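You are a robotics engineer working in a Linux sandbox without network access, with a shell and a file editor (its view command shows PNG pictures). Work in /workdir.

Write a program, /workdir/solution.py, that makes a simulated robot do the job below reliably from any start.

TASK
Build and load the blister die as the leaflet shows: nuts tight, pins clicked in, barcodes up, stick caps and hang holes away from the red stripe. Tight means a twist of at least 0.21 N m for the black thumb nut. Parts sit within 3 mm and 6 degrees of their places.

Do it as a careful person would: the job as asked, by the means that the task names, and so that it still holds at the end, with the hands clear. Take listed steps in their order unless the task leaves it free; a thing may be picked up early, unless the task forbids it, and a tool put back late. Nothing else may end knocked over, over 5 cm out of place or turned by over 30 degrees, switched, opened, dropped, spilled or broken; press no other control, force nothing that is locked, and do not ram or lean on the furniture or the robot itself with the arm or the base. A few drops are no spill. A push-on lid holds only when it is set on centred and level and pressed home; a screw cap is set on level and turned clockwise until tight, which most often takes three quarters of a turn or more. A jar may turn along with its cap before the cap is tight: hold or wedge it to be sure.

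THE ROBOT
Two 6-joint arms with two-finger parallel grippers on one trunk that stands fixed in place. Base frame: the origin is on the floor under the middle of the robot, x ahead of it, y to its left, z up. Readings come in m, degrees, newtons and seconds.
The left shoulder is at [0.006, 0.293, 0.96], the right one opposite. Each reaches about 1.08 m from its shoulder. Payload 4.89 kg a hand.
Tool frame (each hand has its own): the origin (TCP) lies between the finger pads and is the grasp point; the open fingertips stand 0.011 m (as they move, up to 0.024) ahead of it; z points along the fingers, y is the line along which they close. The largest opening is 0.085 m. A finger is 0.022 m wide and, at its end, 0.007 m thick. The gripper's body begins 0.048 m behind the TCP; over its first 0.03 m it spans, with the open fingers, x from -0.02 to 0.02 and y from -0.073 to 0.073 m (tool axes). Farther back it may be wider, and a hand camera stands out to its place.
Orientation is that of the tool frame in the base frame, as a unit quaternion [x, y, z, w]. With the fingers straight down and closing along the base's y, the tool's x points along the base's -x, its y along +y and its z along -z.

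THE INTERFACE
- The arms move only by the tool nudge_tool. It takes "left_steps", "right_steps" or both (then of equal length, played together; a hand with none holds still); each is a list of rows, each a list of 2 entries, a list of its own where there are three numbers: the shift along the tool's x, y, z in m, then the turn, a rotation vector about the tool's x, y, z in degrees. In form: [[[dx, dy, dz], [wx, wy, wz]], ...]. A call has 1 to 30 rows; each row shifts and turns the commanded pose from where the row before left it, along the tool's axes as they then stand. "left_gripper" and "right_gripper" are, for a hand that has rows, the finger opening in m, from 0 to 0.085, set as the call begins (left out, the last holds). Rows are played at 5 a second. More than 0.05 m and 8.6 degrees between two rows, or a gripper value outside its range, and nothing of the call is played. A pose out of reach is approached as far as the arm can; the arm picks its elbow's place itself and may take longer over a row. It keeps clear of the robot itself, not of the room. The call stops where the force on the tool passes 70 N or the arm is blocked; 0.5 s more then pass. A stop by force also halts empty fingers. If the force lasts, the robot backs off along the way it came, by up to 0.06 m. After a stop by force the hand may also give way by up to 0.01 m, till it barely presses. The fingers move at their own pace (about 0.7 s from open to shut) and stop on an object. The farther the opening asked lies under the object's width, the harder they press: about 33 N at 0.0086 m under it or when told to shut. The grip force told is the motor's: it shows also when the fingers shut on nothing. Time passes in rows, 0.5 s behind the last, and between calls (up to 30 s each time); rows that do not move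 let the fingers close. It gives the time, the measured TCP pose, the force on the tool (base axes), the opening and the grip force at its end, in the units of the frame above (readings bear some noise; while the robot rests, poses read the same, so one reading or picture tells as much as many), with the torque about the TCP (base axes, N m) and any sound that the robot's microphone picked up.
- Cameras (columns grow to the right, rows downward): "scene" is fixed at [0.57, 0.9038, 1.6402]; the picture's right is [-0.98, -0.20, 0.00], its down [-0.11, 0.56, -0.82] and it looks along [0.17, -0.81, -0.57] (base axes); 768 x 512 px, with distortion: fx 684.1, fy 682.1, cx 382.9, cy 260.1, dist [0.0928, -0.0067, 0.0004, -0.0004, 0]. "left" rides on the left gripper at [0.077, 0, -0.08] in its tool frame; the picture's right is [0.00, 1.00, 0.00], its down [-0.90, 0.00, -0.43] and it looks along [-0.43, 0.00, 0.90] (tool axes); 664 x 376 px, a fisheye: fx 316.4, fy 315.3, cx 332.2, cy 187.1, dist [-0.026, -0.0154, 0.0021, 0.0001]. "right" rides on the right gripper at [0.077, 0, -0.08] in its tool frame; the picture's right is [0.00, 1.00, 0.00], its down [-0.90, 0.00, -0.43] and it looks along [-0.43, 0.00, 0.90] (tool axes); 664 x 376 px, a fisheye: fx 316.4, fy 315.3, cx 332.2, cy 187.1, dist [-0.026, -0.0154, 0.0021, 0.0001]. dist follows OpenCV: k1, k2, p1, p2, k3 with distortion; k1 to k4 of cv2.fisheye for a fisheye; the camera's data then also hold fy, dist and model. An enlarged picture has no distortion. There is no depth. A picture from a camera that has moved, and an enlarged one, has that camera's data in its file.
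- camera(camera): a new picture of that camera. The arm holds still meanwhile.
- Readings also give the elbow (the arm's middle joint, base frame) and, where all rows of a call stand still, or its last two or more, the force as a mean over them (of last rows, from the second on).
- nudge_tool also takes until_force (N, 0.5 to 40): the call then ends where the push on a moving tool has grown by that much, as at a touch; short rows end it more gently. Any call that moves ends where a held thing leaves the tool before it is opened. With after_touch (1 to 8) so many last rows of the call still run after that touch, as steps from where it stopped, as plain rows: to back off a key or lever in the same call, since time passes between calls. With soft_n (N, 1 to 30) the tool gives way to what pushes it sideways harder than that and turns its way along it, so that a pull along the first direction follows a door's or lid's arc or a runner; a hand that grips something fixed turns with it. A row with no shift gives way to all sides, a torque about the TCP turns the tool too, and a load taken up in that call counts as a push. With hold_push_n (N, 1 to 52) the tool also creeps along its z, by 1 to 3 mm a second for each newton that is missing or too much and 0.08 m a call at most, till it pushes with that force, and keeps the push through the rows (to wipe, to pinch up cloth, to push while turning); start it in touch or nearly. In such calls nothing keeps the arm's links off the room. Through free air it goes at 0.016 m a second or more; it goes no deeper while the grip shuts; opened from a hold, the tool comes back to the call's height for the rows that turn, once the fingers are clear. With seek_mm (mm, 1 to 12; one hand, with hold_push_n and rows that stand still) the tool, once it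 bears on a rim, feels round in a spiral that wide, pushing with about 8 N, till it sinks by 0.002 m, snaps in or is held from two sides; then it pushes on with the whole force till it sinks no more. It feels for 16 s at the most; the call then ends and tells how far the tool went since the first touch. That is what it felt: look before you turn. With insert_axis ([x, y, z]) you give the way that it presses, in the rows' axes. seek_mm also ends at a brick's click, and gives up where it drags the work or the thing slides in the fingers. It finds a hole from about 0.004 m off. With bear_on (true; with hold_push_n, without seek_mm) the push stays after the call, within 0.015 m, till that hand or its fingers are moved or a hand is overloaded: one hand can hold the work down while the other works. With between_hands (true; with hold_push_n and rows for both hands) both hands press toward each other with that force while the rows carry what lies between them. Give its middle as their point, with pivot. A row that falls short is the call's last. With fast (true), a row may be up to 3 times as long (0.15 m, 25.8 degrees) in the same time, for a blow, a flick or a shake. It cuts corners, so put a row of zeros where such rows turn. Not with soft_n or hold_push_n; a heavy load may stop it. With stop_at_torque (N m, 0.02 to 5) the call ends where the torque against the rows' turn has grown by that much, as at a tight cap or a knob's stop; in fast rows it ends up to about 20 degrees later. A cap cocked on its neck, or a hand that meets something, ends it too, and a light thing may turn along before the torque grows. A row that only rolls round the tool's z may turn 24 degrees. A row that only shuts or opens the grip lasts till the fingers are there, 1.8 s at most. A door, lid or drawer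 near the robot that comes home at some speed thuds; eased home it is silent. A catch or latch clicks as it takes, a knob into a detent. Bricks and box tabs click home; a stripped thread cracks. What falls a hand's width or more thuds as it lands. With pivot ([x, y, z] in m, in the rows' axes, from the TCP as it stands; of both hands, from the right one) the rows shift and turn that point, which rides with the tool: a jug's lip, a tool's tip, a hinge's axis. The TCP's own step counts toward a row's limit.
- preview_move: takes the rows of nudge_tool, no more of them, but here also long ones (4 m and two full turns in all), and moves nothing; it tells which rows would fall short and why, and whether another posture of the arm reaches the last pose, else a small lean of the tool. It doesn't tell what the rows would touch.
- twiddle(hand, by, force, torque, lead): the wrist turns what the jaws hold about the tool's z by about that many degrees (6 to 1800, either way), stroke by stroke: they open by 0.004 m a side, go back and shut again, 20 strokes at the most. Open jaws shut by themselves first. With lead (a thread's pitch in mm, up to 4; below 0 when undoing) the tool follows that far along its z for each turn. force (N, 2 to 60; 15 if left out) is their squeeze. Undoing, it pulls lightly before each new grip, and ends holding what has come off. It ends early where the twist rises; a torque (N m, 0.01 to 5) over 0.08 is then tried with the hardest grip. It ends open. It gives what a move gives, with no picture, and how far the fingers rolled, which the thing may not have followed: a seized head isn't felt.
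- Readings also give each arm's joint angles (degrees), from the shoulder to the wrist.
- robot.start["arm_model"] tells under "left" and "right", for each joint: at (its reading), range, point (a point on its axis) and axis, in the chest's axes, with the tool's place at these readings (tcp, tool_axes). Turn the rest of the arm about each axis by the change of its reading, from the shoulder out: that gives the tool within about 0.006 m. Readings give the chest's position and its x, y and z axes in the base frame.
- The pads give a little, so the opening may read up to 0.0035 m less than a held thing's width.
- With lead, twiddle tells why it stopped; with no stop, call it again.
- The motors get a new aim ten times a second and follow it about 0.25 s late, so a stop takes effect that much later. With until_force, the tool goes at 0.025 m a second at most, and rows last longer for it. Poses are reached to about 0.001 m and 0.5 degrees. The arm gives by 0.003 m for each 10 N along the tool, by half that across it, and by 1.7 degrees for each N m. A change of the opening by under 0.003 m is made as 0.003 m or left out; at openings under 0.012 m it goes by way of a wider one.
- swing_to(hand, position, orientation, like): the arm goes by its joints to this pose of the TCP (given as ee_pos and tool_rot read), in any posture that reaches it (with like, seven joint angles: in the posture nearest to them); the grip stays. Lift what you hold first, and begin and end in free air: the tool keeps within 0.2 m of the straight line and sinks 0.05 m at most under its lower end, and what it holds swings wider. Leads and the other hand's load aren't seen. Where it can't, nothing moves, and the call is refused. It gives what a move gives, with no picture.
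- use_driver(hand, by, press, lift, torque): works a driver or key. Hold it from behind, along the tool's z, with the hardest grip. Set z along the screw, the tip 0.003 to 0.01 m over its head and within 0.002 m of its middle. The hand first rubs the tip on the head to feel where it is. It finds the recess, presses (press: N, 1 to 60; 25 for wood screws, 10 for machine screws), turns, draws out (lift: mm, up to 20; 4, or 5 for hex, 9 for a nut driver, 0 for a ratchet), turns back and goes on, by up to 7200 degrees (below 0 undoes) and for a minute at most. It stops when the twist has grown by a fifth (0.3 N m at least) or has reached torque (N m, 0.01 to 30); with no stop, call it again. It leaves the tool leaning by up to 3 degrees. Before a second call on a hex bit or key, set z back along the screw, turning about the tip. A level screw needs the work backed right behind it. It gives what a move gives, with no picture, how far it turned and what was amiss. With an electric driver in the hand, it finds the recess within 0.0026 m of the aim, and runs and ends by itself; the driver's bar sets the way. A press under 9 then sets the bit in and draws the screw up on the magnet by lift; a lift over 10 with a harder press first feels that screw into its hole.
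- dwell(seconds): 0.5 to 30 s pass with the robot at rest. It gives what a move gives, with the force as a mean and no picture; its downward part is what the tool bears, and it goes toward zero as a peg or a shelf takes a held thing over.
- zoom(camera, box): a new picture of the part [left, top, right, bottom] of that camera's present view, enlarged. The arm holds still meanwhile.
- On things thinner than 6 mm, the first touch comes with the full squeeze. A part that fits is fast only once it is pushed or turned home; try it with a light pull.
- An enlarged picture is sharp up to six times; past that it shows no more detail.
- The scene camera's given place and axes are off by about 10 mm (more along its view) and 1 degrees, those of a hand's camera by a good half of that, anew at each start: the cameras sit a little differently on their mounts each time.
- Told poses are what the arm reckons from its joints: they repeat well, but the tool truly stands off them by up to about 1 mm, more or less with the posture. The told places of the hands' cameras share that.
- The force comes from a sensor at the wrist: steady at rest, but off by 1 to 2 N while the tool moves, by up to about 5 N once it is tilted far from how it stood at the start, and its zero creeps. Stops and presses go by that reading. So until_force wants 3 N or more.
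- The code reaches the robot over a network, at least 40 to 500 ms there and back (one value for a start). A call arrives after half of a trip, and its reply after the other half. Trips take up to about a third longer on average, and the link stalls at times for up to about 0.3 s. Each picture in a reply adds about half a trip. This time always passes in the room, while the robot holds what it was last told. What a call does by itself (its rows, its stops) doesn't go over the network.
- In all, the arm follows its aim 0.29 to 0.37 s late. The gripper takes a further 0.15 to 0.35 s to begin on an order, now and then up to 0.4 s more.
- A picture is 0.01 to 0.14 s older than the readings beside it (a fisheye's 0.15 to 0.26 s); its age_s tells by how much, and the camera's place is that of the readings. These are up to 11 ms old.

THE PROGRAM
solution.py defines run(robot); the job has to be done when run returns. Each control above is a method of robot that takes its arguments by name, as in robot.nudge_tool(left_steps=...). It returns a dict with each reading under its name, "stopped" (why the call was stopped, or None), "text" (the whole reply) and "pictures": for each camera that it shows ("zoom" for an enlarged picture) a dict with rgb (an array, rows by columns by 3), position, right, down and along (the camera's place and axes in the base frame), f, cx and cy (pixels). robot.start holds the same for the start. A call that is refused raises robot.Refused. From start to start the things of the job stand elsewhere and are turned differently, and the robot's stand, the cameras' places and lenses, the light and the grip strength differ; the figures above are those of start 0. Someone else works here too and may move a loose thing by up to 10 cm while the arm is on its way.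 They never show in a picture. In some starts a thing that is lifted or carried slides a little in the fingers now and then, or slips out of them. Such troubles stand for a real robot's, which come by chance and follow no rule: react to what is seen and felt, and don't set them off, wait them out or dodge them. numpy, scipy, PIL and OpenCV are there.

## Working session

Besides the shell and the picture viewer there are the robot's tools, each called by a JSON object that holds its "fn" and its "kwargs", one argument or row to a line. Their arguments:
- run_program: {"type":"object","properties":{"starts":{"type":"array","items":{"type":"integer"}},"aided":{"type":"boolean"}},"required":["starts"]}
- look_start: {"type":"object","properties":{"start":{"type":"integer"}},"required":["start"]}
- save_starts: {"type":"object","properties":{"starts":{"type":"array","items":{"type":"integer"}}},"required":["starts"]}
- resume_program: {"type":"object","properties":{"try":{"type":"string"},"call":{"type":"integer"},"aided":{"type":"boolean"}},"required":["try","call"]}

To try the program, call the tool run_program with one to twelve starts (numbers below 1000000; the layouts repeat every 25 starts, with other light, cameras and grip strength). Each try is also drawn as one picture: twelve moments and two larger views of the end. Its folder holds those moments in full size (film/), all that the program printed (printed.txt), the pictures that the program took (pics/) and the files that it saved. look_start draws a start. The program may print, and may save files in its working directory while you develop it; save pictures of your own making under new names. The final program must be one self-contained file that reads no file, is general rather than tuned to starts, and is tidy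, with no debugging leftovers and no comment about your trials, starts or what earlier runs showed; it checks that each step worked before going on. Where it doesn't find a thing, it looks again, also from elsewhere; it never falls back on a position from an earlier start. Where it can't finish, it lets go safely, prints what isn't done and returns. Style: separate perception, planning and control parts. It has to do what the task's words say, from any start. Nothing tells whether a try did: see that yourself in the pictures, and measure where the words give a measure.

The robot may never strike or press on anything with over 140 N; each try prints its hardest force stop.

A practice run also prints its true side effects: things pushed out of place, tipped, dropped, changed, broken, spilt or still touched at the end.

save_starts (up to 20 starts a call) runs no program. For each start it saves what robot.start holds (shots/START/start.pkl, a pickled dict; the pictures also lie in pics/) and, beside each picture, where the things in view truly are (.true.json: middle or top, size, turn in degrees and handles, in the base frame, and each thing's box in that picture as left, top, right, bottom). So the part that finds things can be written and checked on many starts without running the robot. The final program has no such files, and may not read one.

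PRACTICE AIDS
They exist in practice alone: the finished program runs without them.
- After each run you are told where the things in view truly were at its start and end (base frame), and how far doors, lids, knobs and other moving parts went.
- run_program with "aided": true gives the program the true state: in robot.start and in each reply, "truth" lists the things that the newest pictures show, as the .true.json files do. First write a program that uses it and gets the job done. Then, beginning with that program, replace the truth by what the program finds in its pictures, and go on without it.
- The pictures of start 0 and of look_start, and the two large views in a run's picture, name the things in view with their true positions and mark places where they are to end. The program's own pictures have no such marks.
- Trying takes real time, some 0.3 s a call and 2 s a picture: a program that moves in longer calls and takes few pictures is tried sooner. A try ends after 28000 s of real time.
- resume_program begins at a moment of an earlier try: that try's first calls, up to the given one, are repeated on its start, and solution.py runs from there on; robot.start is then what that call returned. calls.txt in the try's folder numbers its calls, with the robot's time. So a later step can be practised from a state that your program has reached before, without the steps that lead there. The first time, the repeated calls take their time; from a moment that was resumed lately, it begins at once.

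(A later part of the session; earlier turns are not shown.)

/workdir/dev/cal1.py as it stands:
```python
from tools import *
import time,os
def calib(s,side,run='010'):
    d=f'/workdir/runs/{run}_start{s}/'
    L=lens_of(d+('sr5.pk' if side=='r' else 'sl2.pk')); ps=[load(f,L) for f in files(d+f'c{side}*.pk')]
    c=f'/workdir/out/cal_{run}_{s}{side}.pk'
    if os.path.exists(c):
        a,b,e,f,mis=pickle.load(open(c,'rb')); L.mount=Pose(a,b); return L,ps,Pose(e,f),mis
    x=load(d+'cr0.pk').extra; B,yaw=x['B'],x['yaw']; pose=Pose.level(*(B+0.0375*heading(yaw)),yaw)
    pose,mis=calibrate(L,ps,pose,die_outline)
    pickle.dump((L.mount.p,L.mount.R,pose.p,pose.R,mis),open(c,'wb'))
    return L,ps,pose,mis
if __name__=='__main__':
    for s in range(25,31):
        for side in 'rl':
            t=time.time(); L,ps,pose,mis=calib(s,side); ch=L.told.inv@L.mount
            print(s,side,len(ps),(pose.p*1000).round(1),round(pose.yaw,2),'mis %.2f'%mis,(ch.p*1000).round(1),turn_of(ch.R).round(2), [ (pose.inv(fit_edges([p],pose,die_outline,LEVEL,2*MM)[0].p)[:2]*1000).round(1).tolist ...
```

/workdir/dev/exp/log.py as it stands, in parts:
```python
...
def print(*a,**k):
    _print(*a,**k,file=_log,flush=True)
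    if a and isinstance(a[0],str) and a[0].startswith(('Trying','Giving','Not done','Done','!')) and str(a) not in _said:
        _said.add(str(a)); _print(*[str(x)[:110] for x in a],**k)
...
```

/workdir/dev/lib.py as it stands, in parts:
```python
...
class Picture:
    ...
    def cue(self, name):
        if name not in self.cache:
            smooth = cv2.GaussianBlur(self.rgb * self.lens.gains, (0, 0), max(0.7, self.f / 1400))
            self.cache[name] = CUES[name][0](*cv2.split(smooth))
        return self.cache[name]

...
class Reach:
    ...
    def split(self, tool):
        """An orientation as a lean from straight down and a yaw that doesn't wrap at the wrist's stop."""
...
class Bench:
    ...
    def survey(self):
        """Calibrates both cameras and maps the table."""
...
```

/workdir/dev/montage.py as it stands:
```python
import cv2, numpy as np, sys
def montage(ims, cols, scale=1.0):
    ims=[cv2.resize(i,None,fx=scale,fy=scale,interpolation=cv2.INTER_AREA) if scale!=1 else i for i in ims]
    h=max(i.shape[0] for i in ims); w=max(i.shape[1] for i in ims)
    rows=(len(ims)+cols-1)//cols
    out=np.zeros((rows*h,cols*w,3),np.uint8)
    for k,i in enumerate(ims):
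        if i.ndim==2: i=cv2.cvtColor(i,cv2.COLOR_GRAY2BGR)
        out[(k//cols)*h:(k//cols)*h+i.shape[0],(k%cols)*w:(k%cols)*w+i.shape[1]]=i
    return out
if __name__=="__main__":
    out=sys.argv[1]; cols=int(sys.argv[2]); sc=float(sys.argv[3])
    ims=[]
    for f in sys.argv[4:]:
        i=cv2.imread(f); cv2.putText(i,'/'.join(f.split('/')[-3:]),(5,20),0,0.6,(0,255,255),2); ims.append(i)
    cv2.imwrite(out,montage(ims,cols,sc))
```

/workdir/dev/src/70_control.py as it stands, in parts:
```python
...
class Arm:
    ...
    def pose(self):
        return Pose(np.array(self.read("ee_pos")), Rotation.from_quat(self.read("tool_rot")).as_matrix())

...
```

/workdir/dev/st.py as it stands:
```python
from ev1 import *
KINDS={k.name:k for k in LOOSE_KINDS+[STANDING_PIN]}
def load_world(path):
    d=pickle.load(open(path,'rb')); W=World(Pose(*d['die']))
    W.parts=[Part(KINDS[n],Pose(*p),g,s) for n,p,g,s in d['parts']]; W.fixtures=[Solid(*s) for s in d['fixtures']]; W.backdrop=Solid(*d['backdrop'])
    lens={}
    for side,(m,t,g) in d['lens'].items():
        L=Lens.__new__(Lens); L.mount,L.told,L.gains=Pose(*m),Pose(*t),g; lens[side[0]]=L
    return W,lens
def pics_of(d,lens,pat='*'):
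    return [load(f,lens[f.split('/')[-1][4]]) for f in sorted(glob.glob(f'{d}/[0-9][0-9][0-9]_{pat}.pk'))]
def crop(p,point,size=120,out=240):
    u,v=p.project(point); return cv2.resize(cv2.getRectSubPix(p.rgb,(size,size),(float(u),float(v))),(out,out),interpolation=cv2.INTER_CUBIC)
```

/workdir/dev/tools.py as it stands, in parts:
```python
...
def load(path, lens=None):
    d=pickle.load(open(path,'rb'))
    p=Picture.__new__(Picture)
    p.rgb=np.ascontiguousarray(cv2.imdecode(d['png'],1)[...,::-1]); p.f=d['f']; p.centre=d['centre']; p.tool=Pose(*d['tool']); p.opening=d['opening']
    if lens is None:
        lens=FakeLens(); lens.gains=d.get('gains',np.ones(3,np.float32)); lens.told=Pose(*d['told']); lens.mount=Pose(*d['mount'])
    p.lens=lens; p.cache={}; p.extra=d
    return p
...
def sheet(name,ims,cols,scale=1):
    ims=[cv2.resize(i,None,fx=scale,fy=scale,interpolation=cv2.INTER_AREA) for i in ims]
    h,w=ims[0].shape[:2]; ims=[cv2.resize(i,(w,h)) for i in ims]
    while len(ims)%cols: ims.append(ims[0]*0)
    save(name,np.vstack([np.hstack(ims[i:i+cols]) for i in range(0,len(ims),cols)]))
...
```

```bash
cd /workdir/dev; cut -c1-170 ../runs/020_start56/log.txt | grep -v -E "regrip|stops so far" | head -190
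```

```text
survey [ 0.8067 -0.2006  0.752 ] {}
take guide pin right t=122.2 pic=27 at [-216.  -56.   -6.] yaw -30 lean 20 w 11.8 cost 0.2+0.8
  feel t=125.1 d=[-0.   0.3  0.9] r=[-0.   0.3  0.4] w=17.2 g=0.1 F=[ 0.2 -1.8 -0.1]
  inhand 28 w=11.9 g=36.7 x=-1.6 z=0.0 p=0.0 (0.82) x=-8.1 z=-3.0 p=7.4 (0.85)
  inhand 29 w=11.9 g=37.1 x=-1.5 z=-0.0 p=0.0 (1.00) x=-8.4 z=-3.2 p=7.0 (0.92)
  feel t=147.6 d=[-0.  -0.6  0.4] r=[ 0.1  0.1 -0.2] w=11.9 g=36.9 F=[2.9 0.9 3.3]
  seen 30 standing guide pin [-0.4 -1.   0. ] 0.0 (0.88 0.68) [ 0.6 -0.  -3.9] 0.0 (0.88 0.41)
= rack_pin True 152.1
take guide pin right t=170.1 pic=32 at [-197. -146.   -6.] yaw -15 lean 20 w 11.8 cost 0.2+1.8
  feel t=173.0 d=[0.2 0.6 1. ] r=[-0.4 -0.2  0.2] w=17.5 g=0.1 F=[ 0.6 -1.4 -0.1]
  inhand 33 w=11.9 g=36.9 x=-1.9 z=0.0 p=0.0 (0.70) x=-5.5 z=-1.3 p=6.8 (0.88)
  inhand 34 w=11.9 g=37.1 x=-1.7 z=0.0 p=0.0 (1.00) x=-7.4 z=-2.5 p=6.8 (1.00)
  feel t=189.3 d=[-0.  -0.2 -0.2] r=[0.1 0.2 0. ] w=11.9 g=36.6 F=[3.6 4.4 4.8]
  seen 35 standing guide pin [-1.2  0.6  0. ] 0.0 (0.92 0.70) [-0.3  0.2 -2.7] 0.0 (0.92 0.41)
= rack_pin True 193.9
take guide pin left t=213.4 pic=37 at [-94.  96.  -6.] yaw 107 lean 0 w 27.1 cost 4.9+0.6
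  feel t=216.3 d=[ 0.6 -0.8  1.2] r=[ 0.2  0.  -0.3] w=33.7 g=0.0 F=[0.5 0.8 0.8]
  inhand 38 w=26.7 g=36.6 x=-0.2 z=0.0 p=0.0 (0.70) x=-0.1 z=0.1 p=-0.8 (0.74)
lay down at [-150.  200.   -6.]
  inhand 39 w=26.7 g=36.8 x=-0.1 z=0.0 p=0.0 (0.92) x=-0.1 z=0.1 p=-0.9 (0.95)
  feel t=232.6 d=[ 0.3 -0.1  0.2] r=[-0.4  0.  -0.3] w=26.7 g=36.8 F=[0.5 0.  1. ]
take guide pin right t=253.6 pic=41 at [-90. -65.  -6.] yaw -115 lean 30 w 25.6 cost 6.4+1.5
  feel t=256.2 d=[ 0.7 -0.4  0.7] r=[-0.2 -0.2  0.2] w=31.7 g=0.0 F=[ 0.2 -1.8  1.1]
  inhand 42 w=11.9 g=36.6 x=-1.1 z=0.0 p=0.0 (0.33) x=-1.8 z=-1.9 p=-0.2 (0.00)
lay down at [-175. -200.   -6.]
  inhand 43 w=11.9 g=36.9 x=-1.6 z=0.0 p=0.0 (0.33) x=-2.7 z=-4.5 p=0.0 (0.00)
  feel t=272.4 d=[-0.2 -0.1  0.5] r=[-0.  -0.3  0.1] w=11.9 g=36.7 F=[ 0.4 -2.2 -1.6]
miss guide pin [-175. -200.   -6.] pic 44
  take: plan anew 283.6 45
take guide pin right t=291.1 pic=47 at [-175. -213.   -6.] yaw 152 lean 16 w 11.8 cost 0.0+0.1
  feel t=294.1 d=[0.4 0.2 1.2] r=[-0.1 -0.1  0. ] w=17.2 g=0.1 F=[-0.1  1.2  2.2]
  inhand 48 w=11.9 g=37.0 x=-0.9 z=-0.0 p=0.0 (0.90) x=-5.4 z=-2.8 p=3.5 (0.83)
  inhand 49 w=11.9 g=36.7 x=-0.8 z=0.0 p=0.0 (0.95) x=-5.8 z=-2.3 p=7.8 (0.89)
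  feel t=312.9 d=[-1.1 -0.2  0. ] r=[ 0.2  0.2 -0.2] w=11.9 g=37.2 F=[3.4 3.9 5.6]
  seen 50 standing guide pin [-1.3  1.1  0. ] 0.0 (0.88 0.45) [-0.6  0.9 -1.6] 0.0 (0.88 0.47)
= rack_pin True 317.8
take guide pin right t=332.6 pic=52 at [-88. 192.  -6.] yaw 129 lean 20 w 11.8 cost 0.2+0.4
  feel t=335.2 d=[ 0.1 -0.   1. ] r=[ 0.2  0.1 -0.1] w=17.5 g=0.1 F=[-0.2  0.9  4.6]
  inhand 53 w=11.9 g=36.4 x=-2.0 z=-0.0 p=0.0 (1.00) x=-8.9 z=-3.2 p=6.6 (1.00)
  inhand 54 w=11.9 g=36.8 x=-1.6 z=-0.0 p=0.0 (0.87) x=-5.7 z=-1.5 p=6.6 (0.88)
  feel t=353.2 d=[ 0.1 -1.   0.7] r=[ 0.4  0.1 -0.1] w=11.9 g=36.5 F=[3.1 2.5 1.2]
  seen 55 standing guide pin [0.7 0.6 0. ] 0.0 (0.93 0.73) [ 0.5 -0.4 -2.9] 0.0 (0.96 0.46)
= rack_pin True 358.2
take guide pin right t=372.5 pic=57 at [-155.  203.   -6.] yaw 58 lean 20 w 11.8 cost 0.2+0.8
  feel t=375.0 d=[-0.1 -1.1  0.8] r=[ 0.  -0.   0.3] w=17.5 g=0.2 F=[-0.3  0.2  2.8]
  inhand 58 w=11.6 g=36.9 x=-2.2 z=0.0 p=0.0 (0.90) x=-9.0 z=-3.2 p=5.9 (1.00)
  inhand 59 w=11.6 g=36.9 x=-1.6 z=0.0 p=0.0 (0.76) x=-5.4 z=-1.3 p=6.1 (0.74)
  feel t=394.0 d=[ 0.  -0.   0.7] r=[0.2 0.1 0.2] w=11.6 g=36.4 F=[3.7 2.4 1.6]
  seen 60 standing guide pin [0.7 1.4 0. ] 0.0 (0.93 0.73) [ 0.5  0.2 -3.4] 0.0 (0.97 0.46)
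= rack_pin True 398.7
take guide pin right t=408.8 pic=62 at [  38. -167.   -6.] yaw 153 lean 12 w 11.8 cost 0.2+0.2
  feel t=411.3 d=[-0.1 -0.4  1. ] r=[-0.1  0.1 -0. ] w=17.5 g=0.4 F=[-0.5  1.   3.1]
  inhand 63 w=11.9 g=37.0 x=-0.6 z=0.0 p=0.0 (0.73) x=-0.9 z=-0.1 p=1.4 (0.73)
  inhand 64 w=11.9 g=36.7 x=-0.7 z=0.0 p=0.0 (0.85) x=-4.1 z=-1.7 p=6.2 (0.86)
  feel t=430.6 d=[0.1 0.2 0.5] r=[ 0.   0.1 -0. ] w=11.9 g=36.3 F=[3.5 4.5 5.5]
  seen 65 standing guide pin [-1.2  0.5  0. ] 0.0 (1.00 0.28) [-1.   0.3 -0.8] 0.0 (0.00 0.28)
= rack_pin True 435.0
take riser bar right t=443.5 pic=67 at [-111.  341.   12.] yaw 85 lean 0 w 24.0 cost 0.0+0.3
  feel t=446.0 d=[0.2 0.2 0.4] r=[ 0.1 -0.1  0.1] w=30.4 g=0.0 F=[0.2 0.5 0.5]
  inhand 68 w=24.1 g=36.7 x=-0.0 z=0.0 p=0.0 (0.71) x=0.1 z=0.2 p=1.7 (0.80)
  inhand 69 w=24.1 g=37.1 x=-0.1 z=0.0 p=0.0 (0.75) x=-0.1 z=0.1 p=0.6 (0.76)
  feel t=464.4 d=[ 0.2 -0.2  2.1] r=[0. 0. 0.] w=24.1 g=36.6 F=[-0.2  0.4  3.6]
  seen 70 riser bar [0.2 0.1 0. ] 0.1 (0.98 0.91) [ 0.3  0.  -0.6] 0.1 (0.99 0.91)
= set_riser True 469.3
take riser bar right t=481.5 pic=72 at [-183.  313.   12.] yaw 102 lean 0 w 24.0 cost 0.0+0.4
  feel t=484.1 d=[-0.5 -0.7 -0.3] r=[0.2 0.  0.3] w=30.0 g=0.1 F=[-0.4  0.4  0.7]
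  inhand 73 w=24.1 g=36.8 x=0.5 z=0.0 p=0.0 (0.80) x=0.4 z=0.4 p=-0.9 (0.77)
  inhand 74 w=24.1 g=36.6 x=0.6 z=0.0 p=0.0 (0.53) x=0.5 z=0.4 p=-0.9 (0.58)
  feel t=500.8 d=[-0.3  0.1 46. ] r=[ 0.1  0.2 -0.2] w=24.1 g=36.6 F=[ 0.   0.2 -0.8]
    [509.0] w=24.1 g=37.2 ['the right tool went since the first touch: [-0.0013, 0.0002, -0.0002]', 'stopped in row 3 (right hand): it sank and bears again, or is held fr
  seek t=509.0 d=[-1.9  0.1  1.4] r=[-0.1 -0.6  0.7] w=24.1 g=37.2 F=[0.  0.4 1.6]
  feel t=510.4 d=[-0.8 -0.1  1.5] r=[ 0.1 -0.6  0.3] w=24.1 g=36.4 F=[-1.3  0.2  1.2]
  seen 75 riser bar [-0.3  0.7  0. ] 0.1 (0.98 0.93) [-0.2  0.8 -0.4] 0.1 (0.99 0.93)
= set_riser True 514.9
take nest board right t=525.6 pic=77 at [ 52. 352.  18.] yaw -3 lean 28 w 35.6 cost 1.4+1.8
  feel t=528.2 d=[-0.4 -0.6  0.5] r=[ 0.   0.2 -0. ] w=41.9 g=0.0 F=[0.  1.6 2.4]
  inhand 78 w=34.7 g=36.6 x=0.2 z=-0.0 p=0.0 (0.97) x=0.2 z=0.1 p=0.0 (0.97)
  inhand 79 w=34.7 g=36.5 x=0.3 z=-0.0 p=0.0 (0.97) x=0.2 z=0.0 p=0.0 (0.97)
  feel t=544.6 d=[ 0.  -0.2  2.3] r=[-0.   0.1 -0.1] w=34.7 g=37.1 F=[0.8 1.8 3.2]
  seen 80 nest board [0.  0.3 0. ] -0.1 (0.95 0.94) [ 0.1  0.4 -0.4] -0.1 (0.95 0.94)
= set_board True 549.6
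take thumb nut right t=559.9 pic=82 at [-165.  148.    4.] yaw -164 lean 0 w 28.0 cost 0.0+0.0
  feel t=562.5 d=[-0.   0.8 -0.3] r=[ 0.1 -0.2 -0. ] w=34.3 g=0.0 F=[-0.3 -0.1  0.5]
  inhand 83 w=26.7 g=35.5 x=-0.4 z=0.0 p=0.0 (0.82) x=3.5 z=-4.5 p=-2.7 (0.82)
  inhand 84 w=26.7 g=34.7 x=-0.0 z=-0.0 p=0.0 (0.67) x=4.9 z=-5.7 p=-8.8 (0.63)
  feel t=578.0 d=[ 1.  -0.4  5.9] r=[0.2 0.1 0.2] w=26.7 g=35.5 F=[-0.6  0.1  0.9]
    [584.0] w=26.7 g=35.8 ['the right tool went since the first touch: [-0.0006, 0.0003, -0.0032]', 'stopped in row 3 (right hand): it sank and bears again, or is held fr
  seek t=584.0 d=[ 0.3 -0.1  2.5] r=[0.2 0.6 0.2] w=26.7 g=35.8 F=[0.7 1.1 1.1]
  feel t=598.2 d=[0.9 0.1 0.3] r=[-0.2  0.2  0.2] w=34.0 g=0.1 F=[0.1 0.7 1. ]
  draw_up True 0.03 [19, 22, 31, 36, 38] z 59.1
  seen 85 thumb nut [-0.5  0.6  0. ] 0.0 (0.56 1.00) [-0.6  0.3  0.6] 0.0 (0.56 1.00)
= screw_on_nut True 710.6
take thumb nut right t=721.3 pic=87 at [  2. 172.   4.] yaw -177 lean 0 w 28.0 cost 0.0+0.1
  feel t=723.9 d=[-0.3  0.1 -1. ] r=[0.3 0.2 0.3] w=34.3 g=0.1 F=[0.5 0.2 0.7]
  inhand 88 w=27.7 g=37.0 x=-0.3 z=0.0 p=0.0 (0.79) x=3.3 z=-4.3 p=-1.8 (0.79)
  inhand 89 w=27.7 g=36.6 x=-0.2 z=0.0 p=0.0 (0.67) x=3.9 z=-4.4 p=-5.5 (0.62)
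  feel t=739.0 d=[-0.7  0.1  2.5] r=[0.5 0.  0.2] w=27.7 g=37.2 F=[0.4 0.7 1.9]
  feel t=753.3 d=[ 0.  -0.1 -0. ] r=[ 0.   0.  -0.2] w=34.3 g=0.1 F=[0.4 0.5 1. ]
  draw_up True 0.0 [3, 4, 8, 16, 12, 23, 27, 31, 49] z 58.6
  seen 90 thumb nut [-1.3  0.4  0. ] 0.0 (0.70 1.00) [-1.3  0.5 -0.1] 0.0 (0.70 1.00)
= screw_on_nut True 875.8
take standing guide pin right t=888.5 pic=92 at [-155.  -90.    0.] yaw 0 lean 0 w 11.8 cost 0.0+1.0
  feel t=891.1 d=[0.1 0.3 0.1] r=[-0.1 -0.5 -0.3] w=18.2 g=0.0 F=[0.2 0.8 1.2]
  inhand 93 w=11.6 g=36.6 x=0.0 z=0.0 p=0.0 (0.88) x=0.6 z=-1.5 p=5.2 (0.87)
  inhand 94 w=11.6 g=37.1 x=0.1 z=-0.0 p=0.0 (1.00) x=1.6 z=-2.9 p=5.1 (1.00)
  feel t=906.9 d=[0.9 0.1 5.8] r=[-0.2  0.3 -0.1] w=11.6 g=37.1 F=[-0.1  0.9  2.1]
  feel t=920.9 d=[ 0.8 -0.1 14.8] r=[ 0.1 -0.3  0. ] w=0.0 g=29.3 F=[0.2 0.6 1.4]
  seen 95 standing guide pin [1.  0.5 0. ] 0.0 (0.89 1.00) [0.1 0.5 2.2] 0.0 (0.95 1.00)
= click_in_pin True 924.3
take standing guide pin right t=933.1 pic=97 at [-155.   55.    0.] yaw 0 lean 0 w 11.8 cost 0.0+1.0
  feel t=935.4 d=[0.4 0.3 0.1] r=[-0.   0.1 -0.1] w=18.2 g=0.1 F=[0.2 0.7 1.4]
  inhand 98 w=11.9 g=37.6 x=-0.3 z=0.0 p=0.0 (1.00) x=2.1 z=-4.1 p=5.0 (1.00)
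  inhand 99 w=11.9 g=36.6 x=-0.2 z=0.0 p=0.0 (0.94) x=2.2 z=-4.0 p=4.7 (0.94)
  feel t=951.0 d=[ 0.  -0.2  5.7] r=[0.3 0.1 0.3] w=11.9 g=36.9 F=[0.4 1.  1.8]
  feel t=965.1 d=[ 0.5 -0.  14.2] r=[ 0.5 -0.1  0. ] w=0.0 g=26.6 F=[0.1 0.4 1.1]
  seen 100 standing guide pin [0.1 0.5 0. ] 0.0 (0.92 1.00) [ 0.3  0.5 -0.5] 0.0 (0.92 1.00)
= click_in_pin True 968.5
take standing guide pin right t=979.5 pic=102 at [-155.   18.    0.] yaw 0 lean 0 w 11.8 cost 0.0+1.0
  feel t=982.0 d=[-0.2  0.1 -0.3] r=[ 0.1 -0.3 -0.1] w=18.2 g=0.0 F=[0.5 0.6 1.3]
  inhand 103 w=11.9 g=36.4 x=-0.3 z=0.0 p=0.0 (0.81) x=-3.9 z=4.8 p=5.2 (0.73)
  inhand 104 w=11.9 g=36.7 x=-0.2 z=0.0 p=0.0 (0.94) x=2.0 z=-3.9 p=5.9 (0.94)
  feel t=997.3 d=[0.3 0.  6. ] r=[ 0.1  0.  -0.3] w=11.9 g=36.4 F=[0.4 0.3 1.3]
  feel t=1011.1 d=[ 2.9  0.6 14.8] r=[ 0.  -0.2  0. ] w=0.0 g=26.8 F=[-0.9  0.   4. ]
  seen 105 standing guide pin [0.7 0.7 0. ] 0.0 (0.89 1.00) [-1.3  0.4  5. ] 0.0 (0.97 1.00)
= click_in_pin True 1014.5
take standing guide pin right t=1025.5 pic=107 at [-155.  -53.    0.] yaw 0 lean 0 w 11.8 cost 0.0+1.0
  feel t=1028.0 d=[-0.3 -0.1 -0.7] r=[0.  0.  0.1] w=18.2 g=0.0 F=[-0.1  0.9  1. ]
  inhand 108 w=11.6 g=36.8 x=-0.0 z=-0.0 p=0.0 (0.88) x=0.2 z=-0.8 p=4.2 (0.88)
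  inhand 109 w=11.6 g=36.7 x=0.1 z=0.0 p=0.0 (0.94) x=1.7 z=-3.2 p=6.1 (1.00)
  feel t=1043.0 d=[ 1.  -0.4  4.3] r=[ 0.   0.  -0.2] w=11.6 g=36.7 F=[-0.3  0.5  2. ]
  feel t=1056.8 d=[ 0.8  0.2 14.4] r=[-0.3 -0.5  0.1] w=0.0 g=26.5 F=[-6.2 -1.3 28.5]
  seen 110 standing guide pin [1.  0.2 0. ] 0.0 (1.00 1.00) [-0.1  0.2  2.7] 0.0 (1.00 1.00)
= click_in_pin True 1060.4
take standing guide pin right t=1071.2 pic=112 at [-155.   90.    0.] yaw 0 lean 0 w 11.8 cost 0.0+1.0
  feel t=1073.8 d=[ 0.5  0.4 -1.3] r=[-0.   0.3  0. ] w=18.2 g=0.0 F=[0.3 0.7 1.2]
  inhand 113 w=11.9 g=36.5 x=0.0 z=-0.0 p=0.0 (1.00) x=0.4 z=-1.0 p=2.6 (1.00)
  inhand 114 w=11.9 g=37.2 x=-0.1 z=0.0 p=0.0 (0.94) x=1.9 z=-3.3 p=3.3 (0.94)
  feel t=1089.0 d=[ 0.5 -0.6  5.8] r=[0.2 0.  0.3] w=11.9 g=37.1 F=[ 0.7 -0.2  2.1]
  feel t=1102.9 d=[ 1.1 -0.  14.3] r=[ 0.  -0.5 -0. ] w=0.0 g=27.0 F=[-3.4 -0.9 28. ]
  seen 115 standing guide pin [0.5 0.3 0. ] 0.0 (1.00 1.00) [-0.2  0.1  1.5] 0.0 (1.00 1.00)
= click_in_pin True 1106.6
take standing guide pin right t=1112.9 pic=117 at [-155.  -17.    0.] yaw 0 lean 0 w 11.8 cost 0.0+1.0
  feel t=1115.3 d=[ 0.3  0.6 -0.2] r=[0.  0.  0.1] w=18.2 g=0.1 F=[-0.1  0.3  0.9]
  inhand 118 w=11.9 g=36.7 x=-0.0 z=-0.0 p=0.0 (0.94) x=2.2 z=-3.8 p=5.0 (1.00)
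  inhand 119 w=11.9 g=36.9 x=-0.0 z=0.0 p=0.0 (0.94) x=1.9 z=-3.7 p=6.6 (1.00)
  feel t=1130.4 d=[ 0.5 -0.3  5.9] r=[0.1 0.1 0.3] w=11.9 g=36.7 F=[-0.2  0.1  2. ]
  feel t=1144.3 d=[ 1.3  0.1 14.6] r=[-0.1 -0.5  0. ] w=0.0 g=26.6 F=[-2.6 -1.1 29.5]
  seen 120 standing guide pin [0.6 0.1 0. ] 0.0 (1.00 1.00) [-1.  -0.1  3.8] 0.0 (1.00 1.00)
= click_in_pin True 1148.0
take blister right t=1158.4 pic=122 at [ -66. -182.   19.] yaw 175 lean 0 w 50.0 cost 0.0+0.0
  feel t=1161.0 d=[ 0.   0.6 -0.7] r=[ 0.2 -0.2 -0.1] w=56.1 g=0.2 F=[-0.1  0.5  1. ]
  inhand 123 w=46.9 g=1.9 x=-0.1 z=0.0 p=0.0 (0.24) x=0.3 z=-6.1 p=-0.1 (0.96)
  inhand 124 w=46.9 g=1.9 x=-0.2 z=0.0 p=0.0 (0.19) x=0.2 z=-6.1 p=0.2 (0.69)
  feel t=1176.8 d=[-0.5  0.1 -0.3] r=[ 0.2 -0.2  0.2] w=46.9 g=2.1 F=[0.4 0.8 0.7]
  seen 125 blister [-0.4  0.7  0. ] 0.0 (0.65 1.00) [-0.6  0.8  0.8] 0.0 (0.66 1.00)
= load_blister True 1181.3
miss blister [-109. -313.   19.] pic 126
  take: plan anew 1186.9 127
take blister right t=1197.2 pic=129 at [-119. -413.   19.] yaw 56 lean 0 w 50.0 cost 0.0+0.5
  feel t=1199.8 d=[ 0.3 -0.1 -0.2] r=[-0.3 -0.   0.3] w=56.4 g=0.0 F=[0.2 0.4 1.3]
  inhand 130 w=46.9 g=1.6 x=-0.1 z=-0.0 p=0.0 (0.25) x=-0.6 z=-5.6 p=0.3 (0.97)
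  inhand 131 w=46.9 g=1.6 x=-0.1 z=0.0 p=0.0 (0.16) x=-0.5 z=-5.3 p=0.4 (0.66)
  feel t=1217.3 d=[-0.2 -0.5 -0.1] r=[ 0.1 -0.2  0. ] w=46.9 g=2.2 F=[0.3 0.6 0.8]
  seen 132 blister [ 0.1 -0.   0. ] -0.1 (0.78 1.00) [-0.  -0.   0.8] -0.1 (0.78 1.00)
= load_blister True 1221.8
take glue stick right t=1231.0 pic=134 at [ -24. -514.    0.] yaw 7 lean 0 w 24.0 cost 0.0+0.2
  feel t=1233.5 d=[ 1.   0.2 -0.5] r=[0.  0.  0.2] w=29.7 g=0.1 F=[0.5 0.9 0.7]
  inhand 135 w=24.1 g=17.6 x=0.3 z=0.0 p=0.0 (0.77) x=3.0 z=-2.9 p=-3.0 (0.86)
  inhand 136 w=24.1 g=18.1 x=0.3 z=0.0 p=0.0 (0.73) x=4.9 z=-2.6 p=4.9 (0.90)
  feel t=1250.0 d=[-0.7 -0.5  0. ] r=[-0.6 -0.1 -0.1] w=24.1 g=17.7 F=[0.4 0.9 0.5]
  seen 137 glue stick [ 1.8 -0.3  0. ] -0.2 (0.90 1.00) [ 4.2 -0.5 -4.1] 0.2 (0.92 1.00)
= load_stick True 1254.8
take glue stick right t=1268.4 pic=139 at [  43. -449.    0.] yaw -171 lean 0 w 24.0 cost 0.0+0.8
  feel t=1271.0 d=[-0.3 -0.5 -0.3] r=[ 0.  -0.2 -0. ] w=30.0 g=0.1 F=[0.7 0.4 1.3]
  inhand 140 w=24.1 g=17.8 x=0.8 z=0.0 p=0.0 (0.86) x=4.5 z=-3.2 p=-0.4 (0.88)
  inhand 141 w=24.1 g=17.6 x=0.9 z=0.0 p=0.0 (0.80) x=6.3 z=-3.7 p=3.5 (0.87)
  feel t=1289.9 d=[-0.1 -0.  -0.3] r=[0.5 0.1 0.2] w=24.1 g=17.1 F=[0.1 0.  0.5]
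  seen 142 glue stick [3.1 0.5 0. ] 0.2 (0.88 1.00) [ 5.5  0.4 -4. ] 0.2 (0.89 1.00)
= load_stick True 1294.8
take card right t=1306.1 pic=144 at [ 125. -351.    7.] yaw -22 lean 0 w 58.0 cost 0.0+0.0
  feel t=1308.8 d=[ 0.5 -0.2 -0.3] r=[ 0.3 -0.2  0.1] w=64.0 g=0.0 F=[-0.2  0.5  0.7]
  inhand 145 w=58.1 g=7.6 x=0.4 z=0.0 p=0.0 (0.64) x=0.3 z=-0.5 p=-1.2 (0.77)
  inhand 146 w=58.1 g=7.4 x=0.3 z=0.0 p=0.0 (0.68) x=0.2 z=-0.4 p=-1.2 (0.78)
  feel t=1324.7 d=[-0.2 -0.2 -0.3] r=[ 0.2 -0.3 -0.2] w=58.1 g=7.6 F=[-0.2  0.6  0.8]
  seen 147 card [0.1 0.4 0. ] -0.2 (0.99 1.00) [0.  0.4 0.1] -0.2 (0.99 1.00)
= load_card True 1329.3
take card right t=1339.8 pic=149 at [ 130. -226.    7.] yaw -2 lean 0 w 58.0 cost 0.0+0.0
  feel t=1342.3 d=[ 0.5  0.5 -0.7] r=[ 0.1 -0.5  0.1] w=64.4 g=0.0 F=[0.5 1.  1.4]
  inhand 150 w=58.1 g=7.4 x=0.0 z=0.0 p=0.0 (0.72) x=0.0 z=-0.5 p=-0.6 (0.73)
  inhand 151 w=58.1 g=7.3 x=0.0 z=0.0 p=0.0 (0.77) x=-0.1 z=-0.4 p=-0.8 (0.77)
```

```bash
cd /workdir/dev; cat ev1.py | head -60; cat tools.py | head -60; (python3 pl1.py 0 8 10 11 15 18 > /tmp/pl_a.txt 2>&1 &); grep -n "search" ../runs/020_start50/log.txt | head -5; grep -n "search" ../runs/020_start51/log.txt | head; grep -h "^miss" ../runs/020_start5*/log.txt | cut -c1-60 | sort | uniq -c | sort -rn | head -30
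```

```text
from cal1 import *
KN={'nest board':BOARD,'riser bar':RISER,'trial blister':BLISTER,'trial glue stick':STICK,'trial card':CARD,'guide pin':PIN,'black thumb nut':NUT}
import collections
def truth_of(s):
    out=[]
    for t in things(s):
        k=KN[t['name']]; out.append((k,Pose.level(*t['centre'][:2],TABLE+k.height,t['yaw']+(0 if k is PIN else 90))@Pose.level(-0.0055*(k is PIN),0,0)))
    return out
ims=[]
def snap(p,k,P):
    if k is BLISTER: return
    u,v=p.project(P.p); size=60 if k.small else 400
    im=cv2.resize(cv2.getRectSubPix(p.rgb,(size,size),(float(u),float(v))),(250,250),interpolation=cv2.INTER_CUBIC)
    for e in k.outline(P.inv(p.pose.p)):
        for q in (p.project(P(e.points))-(u,v))*250/size+124.5: cv2.circle(im,tuple((q*16).astype(int)),12,(0,255,255),-1,cv2.LINE_AA,4)
    ims.append(im)
if __name__=='__main__':
  lib.GOOD_SHARE=0.35
  stat=collections.defaultdict(list); tt=collections.Counter()
  for s in range(25,31):
    T=truth_of(s)
    for side,pat in (('r','sr*'),('l','sl*'),('r','h_*')):
        L,_,die,_=calib(s,side)
        def allowed(p): q=die.inv(p); return -0.25<q[0]<0.21 and -0.65<q[1]<0.55
        for f in files(f'/workdir/runs/010_start{s}/{pat}.pk'):
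            p=load(f,L)
            for k in LOOSE_KINDS:
                t0=time.time(); F=find_parts(p,k,TABLE+k.height,allowed); tt[k.name]+=time.time()-t0; tt['n']+=1/7
                mine=[P for kk,P in T if kk is k]; hit=set()
                for pose,sh in F:
                    o=mm(5.5*(k is PIN),0,0); d=[np.linalg.norm(pose(o)-P(o)) for P in mine]; i=int(np.argmin(d)) if d else -1
                    if d and d[i]<0.012:
                        hit.add(i); dy=wrap(pose.yaw-mine[i].yaw,k.period) if k.period else 0
                        stat[k.name,'true'].append(sh)
                        if sh>0.6 and abs(dy)>12 and abs(abs(dy)-90)>12: print('yaw',f[14:],k.name,round(dy),round(sh,2)); snap(p,k,pose)
                    elif k is NUT and sh>0.6: stat[k.name,'other'].append(sh)
                    else:
                        stat[k.name,'false'].append(sh)
                        if sh>0.62: print('false',f[14:],k.name,pose.p,round(sh,2)); snap(p,k,pose)
                for i,P in enumerate(mine):
                    if i not in hit and in_sight(p,k,P)>0.97 and np.linalg.norm(P.p-p.pose.p)<0.5: print('miss',f[14:],k.name,P.p,p.project(P.p).round()); stat[k.name,'miss'].append(0)
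  for k in sorted(stat): print(k,len(stat[k]),np.percentile(stat[k],[0,5,25,50,100]).round(2))
  print({k:round(v/tt['n'],2) for k,v in tt.items()})
  if ims: sheet('a.png',ims,6)
import sys, pickle, glob, json, re, cv2, numpy as np
sys.path.insert(0,'/workdir/dev')
import lib
from lib import *
from montage import montage
np.set_printoptions(precision=4, suppress=True, linewidth=200)
class FakeLens: pass
def load(path, lens=None):
    d=pickle.load(open(path,'rb'))
    p=Picture.__new__(Picture)
    p.rgb=np.ascontiguousarray(cv2.imdecode(d['png'],1)[...,::-1]); p.f=d['f']; p.centre=d['centre']; p.tool=Pose(*d['tool']); p.opening=d['opening']
    if lens is None:
        lens=FakeLens(); lens.gains=d.get('gains',np.ones(3,np.float32)); lens.told=Pose(*d['told']); lens.mount=Pose(*d['mount'])
    p.lens=lens; p.cache={}; p.extra=d
    return p
def things(s):
    seen={}
    for c in ('scene','left','right'):
        for t in json.load(open(f'/workdir/shots/{s%25}/pics/000_{c}.true.json'))['things']:
            seen[(t['name'],tuple(t['centre']))]=t
    return list(seen.values())
def ortho(pic,x0,x1,y0,y1,z,res):
    xs=np.arange(x1,x0,-res); ys=np.arange(y1,y0,-res)
    X,Y=np.meshgrid(xs,ys,indexing='ij')
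    uv=pic.project(np.stack([X,Y,np.full_like(X,z)],-1)).astype(np.float32)
    return cv2.remap(pic.rgb,uv[...,0],uv[...,1],cv2.INTER_LINEAR)
def save(name,rgb): cv2.imwrite('/workdir/out/'+name,rgb[...,::-1] if rgb.ndim==3 else rgb)

def draw(pic,pose,outline,im=None,mask=True):
    im=pic.rgb.copy() if im is None else im
    for e in outline(pose.inv(pic.pose.p)):
        uv=pic.project(pose(e.points))
        for (u,v),s in zip(uv,pic.shows(uv)):
            cv2.circle(im,(int(u*16),int(v*16)),12,(0,255,255) if s else (255,0,255),-1,cv2.LINE_AA,4)
    return im
def ortho_at(pic,pose,x0,x1,y0,y1,z,res):
    xs=np.arange(x1,x0,-res); ys=np.arange(y1,y0,-res)
    X,Y=np.meshgrid(xs,ys,indexing='ij')
    uv=pic.project(pose(np.stack([X,Y,np.full_like(X,z)],-1))).astype(np.float32)
    return cv2.remap(pic.rgb,uv[...,0],uv[...,1],cv2.INTER_CUBIC)
def group(pattern):
    fs=sorted(glob.glob(pattern),key=lambda f:[int(x) for x in re.findall(r'\d+',f)]); ps=[load(fs[0])]
    return ps+[load(f,ps[0].lens) for f in fs[1:]]
def sheet(name,ims,cols,scale=1):
    ims=[cv2.resize(i,None,fx=scale,fy=scale,interpolation=cv2.INTER_AREA) for i in ims]
    h,w=ims[0].shape[:2]; ims=[cv2.resize(i,(w,h)) for i in ims]
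    while len(ims)%cols: ims.append(ims[0]*0)
    save(name,np.vstack([np.hstack(ims[i:i+cols]) for i in range(0,len(ims),cols)]))
def lens_of(path):
    d=pickle.load(open(path,'rb')); L=Lens.__new__(Lens); L.told=Pose(*d['told']); L.mount=Pose(*d['mount']); L.gains=np.ones(3,np.float32)
    L.balance(load(path,L)); return L
def files(pattern): return sorted(glob.glob(pattern),key=lambda f:[int(x) for x in re.findall(r'\d+',f)])
def residuals(pics_poses,outline,width=1.5*MM):
    """per edge group: list of (model point, outward, signed residual mm (found edge further outward = +))"""
    out={}
    for p,pose in pics_poses:
        for k,e in enumerate(outline(pose.inv(p.pose.p))):
            for sel in np.array_split(np.arange(len(e.points)),1):
                m=match_edges(p,pose,[e],width)
                if not m.found.any(): continue
177:search guide pin pic 123
179:search guide pin pic 174
181:search guide pin pic 225
183:search guide pin pic 276
185:search guide pin pic 289
172:search guide pin pic 122
175:search guide pin pic 154
178:search guide pin pic 189
180:search guide pin pic 240
182:search guide pin pic 291
184:search guide pin pic 318
186:search guide pin pic 369
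189:search guide pin pic 404
193:search guide pin pic 447
195:search guide pin pic 475
      1 miss guide pin [-74. 198.  -6.] pic 32
      1 miss guide pin [-200. -200.   -6.] pic 61
      1 miss guide pin [-200.  200.   -6.] pic 40
      1 miss guide pin [-175. -250.   -6.] pic 35
      1 miss guide pin [-175. -200.   -6.] pic 44
      1 miss guide pin [-150.  200.   -6.] pic 58
      1 miss guide pin [-150.  200.   -6.] pic 50
      1 miss guide pin [-150.  200.   -6.] pic 45
      1 miss guide pin [-150.  175.   -6.] pic 35
      1 miss guide pin [-134.   29.   -6.] pic 550
      1 miss guide pin [-134.   29.   -6.] pic 446
      1 miss guide pin [-120.   27.   -6.] pic 188
      1 miss guide pin [-120.   25.   -6.] pic 509
      1 miss guide pin [-119.   26.   -6.] pic 403
      1 miss guide pin [-119.   26.   -6.] pic 153
      1 miss guide pin [-112.   68.   -6.] pic 41
      1 miss guide pin [-100. -118.   -6.] pic 43
      1 miss blister [-109. -313.   19.] pic 126
      1 miss blister [-100. -211.   19.] pic 636
      1 miss blister [ 127. -441.   19.] pic 128
      1 miss blister [  72. -500.   19.] pic 148
      1 miss blister [  72. -500.   19.] pic 145
      1 miss blister [  47. -514.   19.] pic 133
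```

```bash
cd /workdir/dev; cat > t4.py <<'E'
from st import *
def cues(run,i):
    W,lens=load_world(f'/workdir/runs/{run}/survey.st')
    f=glob.glob(f'/workdir/runs/{run}/{i:03d}_*.pk')[0]; p=load(f,lens[f.split('/')[-1][4]])
    y=np.clip(p.cue('yellow')/0.7,0,1); r=np.clip((p.cue('red')+0.2)/0.6,0,1)
    g=lambda a: cv2.applyColorMap((a*255).astype(np.uint8),cv2.COLORMAP_JET)[...,::-1]
    print(run,i,p.rgb.shape,p.f,p.pose.p)
    return [p.rgb,g(y),g(r)]
ims=cues('020_start50',124)+cues('020_start51',123)
sheet('a.png',ims,3,0.8)
E
python3 t4.py
```

```text
020_start50 124 (664, 664, 3) 399.1 [ 0.62   -0.1808  1.03  ]
020_start51 123 (664, 664, 3) 399.1 [ 0.7663 -0.2048  1.0276]
```

View /workdir/out/a.png

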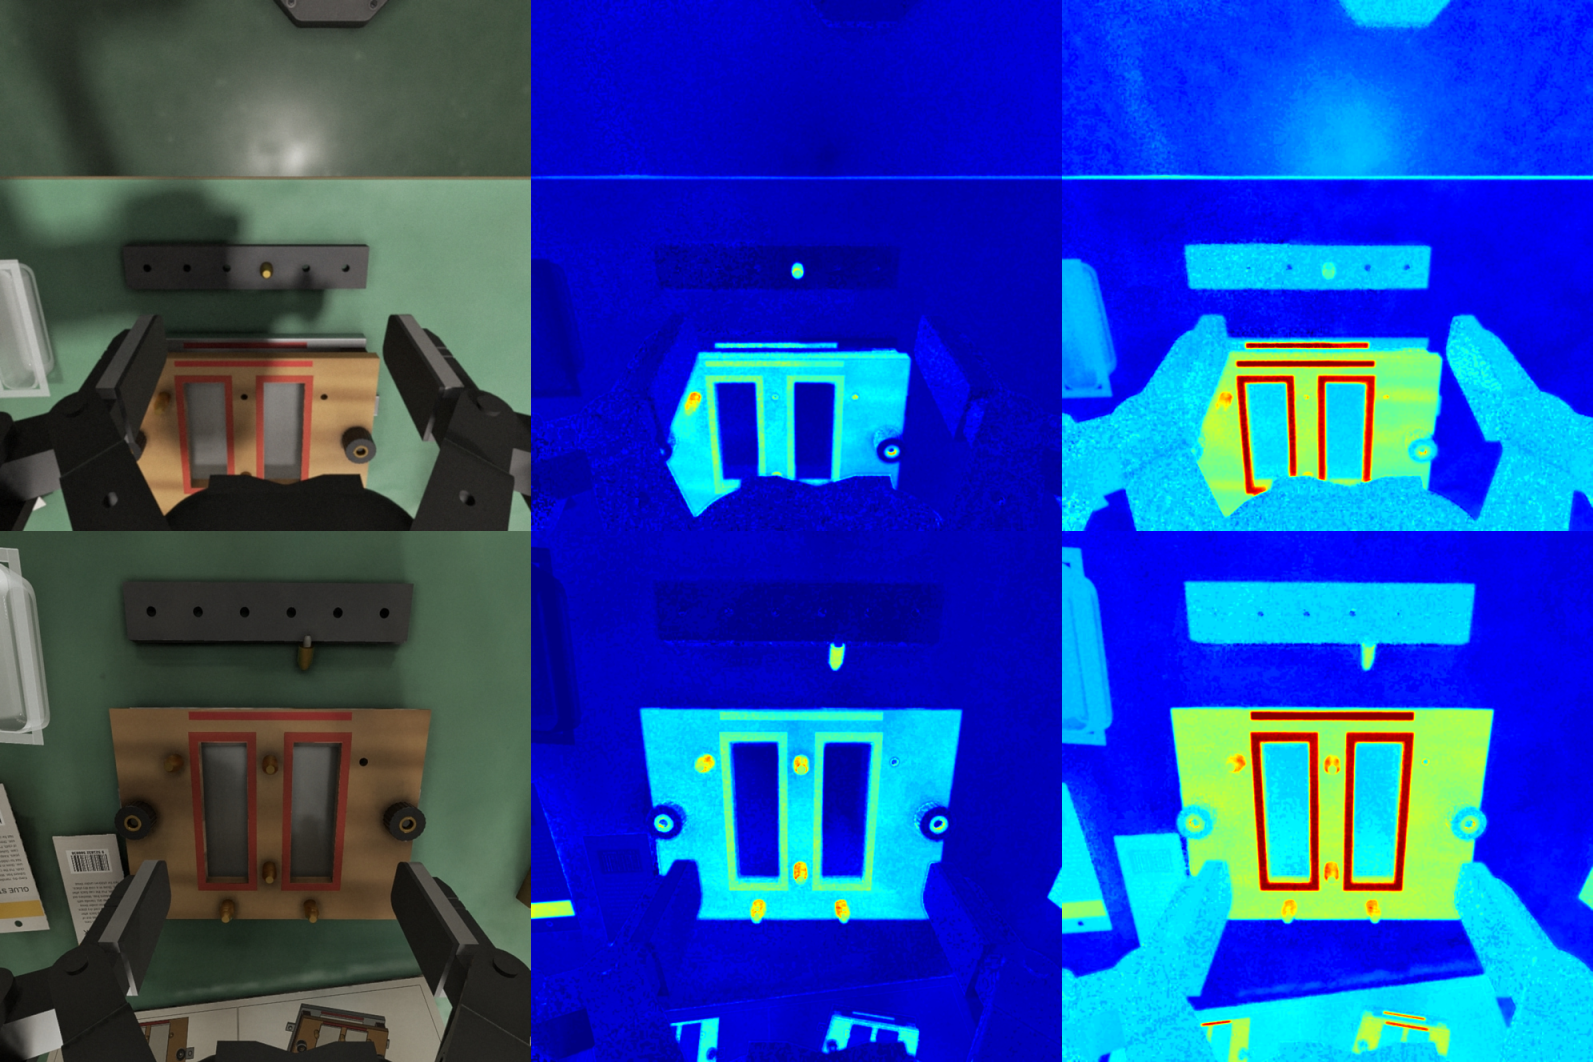

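```bash
cd /workdir/dev; for s in 53 55 56; do echo == $s; grep -A1 -B1 -E "heard" ../runs/020_start$s/log.txt | cut -c1-250 | grep -v -E "inhand|seen|^--" | head -24; done; cat /tmp/pl_a.txt
```

```text
== 53
  feel t=914.1 d=[ 0.  -0.5  5.9] r=[-0.2 -0.   0.1] w=12.0 g=42.7 F=[0.  1.4 2.8]
    [928.2] w=0.0 g=32.8 ['heard: snap', 'stops so far: 1, the hardest at 70 N', 'stopped in row 6 (right hand): the force on the tool passed its limit at 70 N (the readings are from after the']
  feel t=928.2 d=[ 1.3 -0.3 15.2] r=[-0.2 -0.3  0. ] w=0.0 g=32.8 F=[-0.7  1.1  3.6]
  feel t=1052.0 d=[-0.6  0.2  5.7] r=[-0.3 -0.   0.2] w=12.0 g=43.0 F=[0.4 0.9 1.3]
    [1066.8] w=0.0 g=31.4 ['heard: snap', 'stops so far: 2, the hardest at 70 N', 'stopped in row 6 (right hand): the force on the tool passed its limit at 70 N (the readings are from after the']
  feel t=1066.8 d=[ 1.9  0.1 14.8] r=[-0.2 -0.  -0.2] w=0.0 g=31.4 F=[-0.7  1.3  2.3]
== 55
  feel t=1080.2 d=[ 0.  -0.2  5.9] r=[-0.1  0.2 -0. ] w=12.0 g=51.4 F=[0.5 0.5 0.6]
    [1094.4] w=0.0 g=40.9 ['heard: snap', 'stops so far: 1, the hardest at 70 N', 'stopped in row 6 (right hand): the force on the tool passed its limit at 70 N (the readings are from after the']
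  feel t=1094.4 d=[ 2.4  0.  14. ] r=[-0.1 -0.3 -0. ] w=0.0 g=40.9 F=[-0.6 -0.2  3.3]
== 56
  feel t=906.9 d=[0.9 0.1 5.8] r=[-0.2  0.3 -0.1] w=11.6 g=37.1 F=[-0.1  0.9  2.1]
    [920.9] w=0.0 g=29.3 ['heard: snap', 'stops so far: 1, the hardest at 70 N', 'stopped in row 6 (right hand): the force on the tool passed its limit at 70 N (the readings are from after the']
  feel t=920.9 d=[ 0.8 -0.1 14.8] r=[ 0.1 -0.3  0. ] w=0.0 g=29.3 F=[0.2 0.6 1.4]
  feel t=951.0 d=[ 0.  -0.2  5.7] r=[0.3 0.1 0.3] w=11.9 g=36.9 F=[0.4 1.  1.8]
    [965.1] w=0.0 g=26.6 ['heard: snap', 'stops so far: 2, the hardest at 70 N', 'stopped in row 6 (right hand): the force on the tool passed its limit at 70 N (the readings are from after the']
  feel t=965.1 d=[ 0.5 -0.  14.2] r=[ 0.5 -0.1  0. ] w=0.0 g=26.6 F=[0.1 0.4 1.1]
  feel t=997.3 d=[0.3 0.  6. ] r=[ 0.1  0.  -0.3] w=11.9 g=36.4 F=[0.4 0.3 1.3]
    [1011.1] w=0.0 g=26.8 ['heard: snap', 'stops so far: 3, the hardest at 70 N', 'stopped in row 6 (right hand): the force on the tool passed its limit at 70 N (the readings are from after the']
  feel t=1011.1 d=[ 2.9  0.6 14.8] r=[ 0.  -0.2  0. ] w=0.0 g=26.8 F=[-0.9  0.   4. ]
0 [ 0.855 -0.2  ] 6s pin[r5.9 2s] pin[r3.8 1s] boa[l1.8 0s]
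8 [ 0.805 -0.2  ] 7s pin[r2.1 0s] pin[r4.6 1s] pin[r2.5 0s] pin[FAIL [-90. -30.] 97]
10 [ 0.805 -0.3  ] 9s pin[r4.7 1s] pin[l3.3 1s] pin[r4.5 1s] pin[FAIL [ -11. -209.] 87]
11 [ 0.805 -0.25 ] 5s pin[r6.5 1s] pin[r1.1 0s] car[FAIL [ 108. -138.] 32]
15 [ 0.805 -0.2  ] 7s pin[r3.5 1s] pin[r7.6 1s] pin[FAIL [-97.  40.] 69]
18 [ 0.905 -0.2  ] 5s pin[r4.4 1s] pin[r4.8 1s] pin[FAIL [-91. -31.] -85] boa[l2.8 0s]
```

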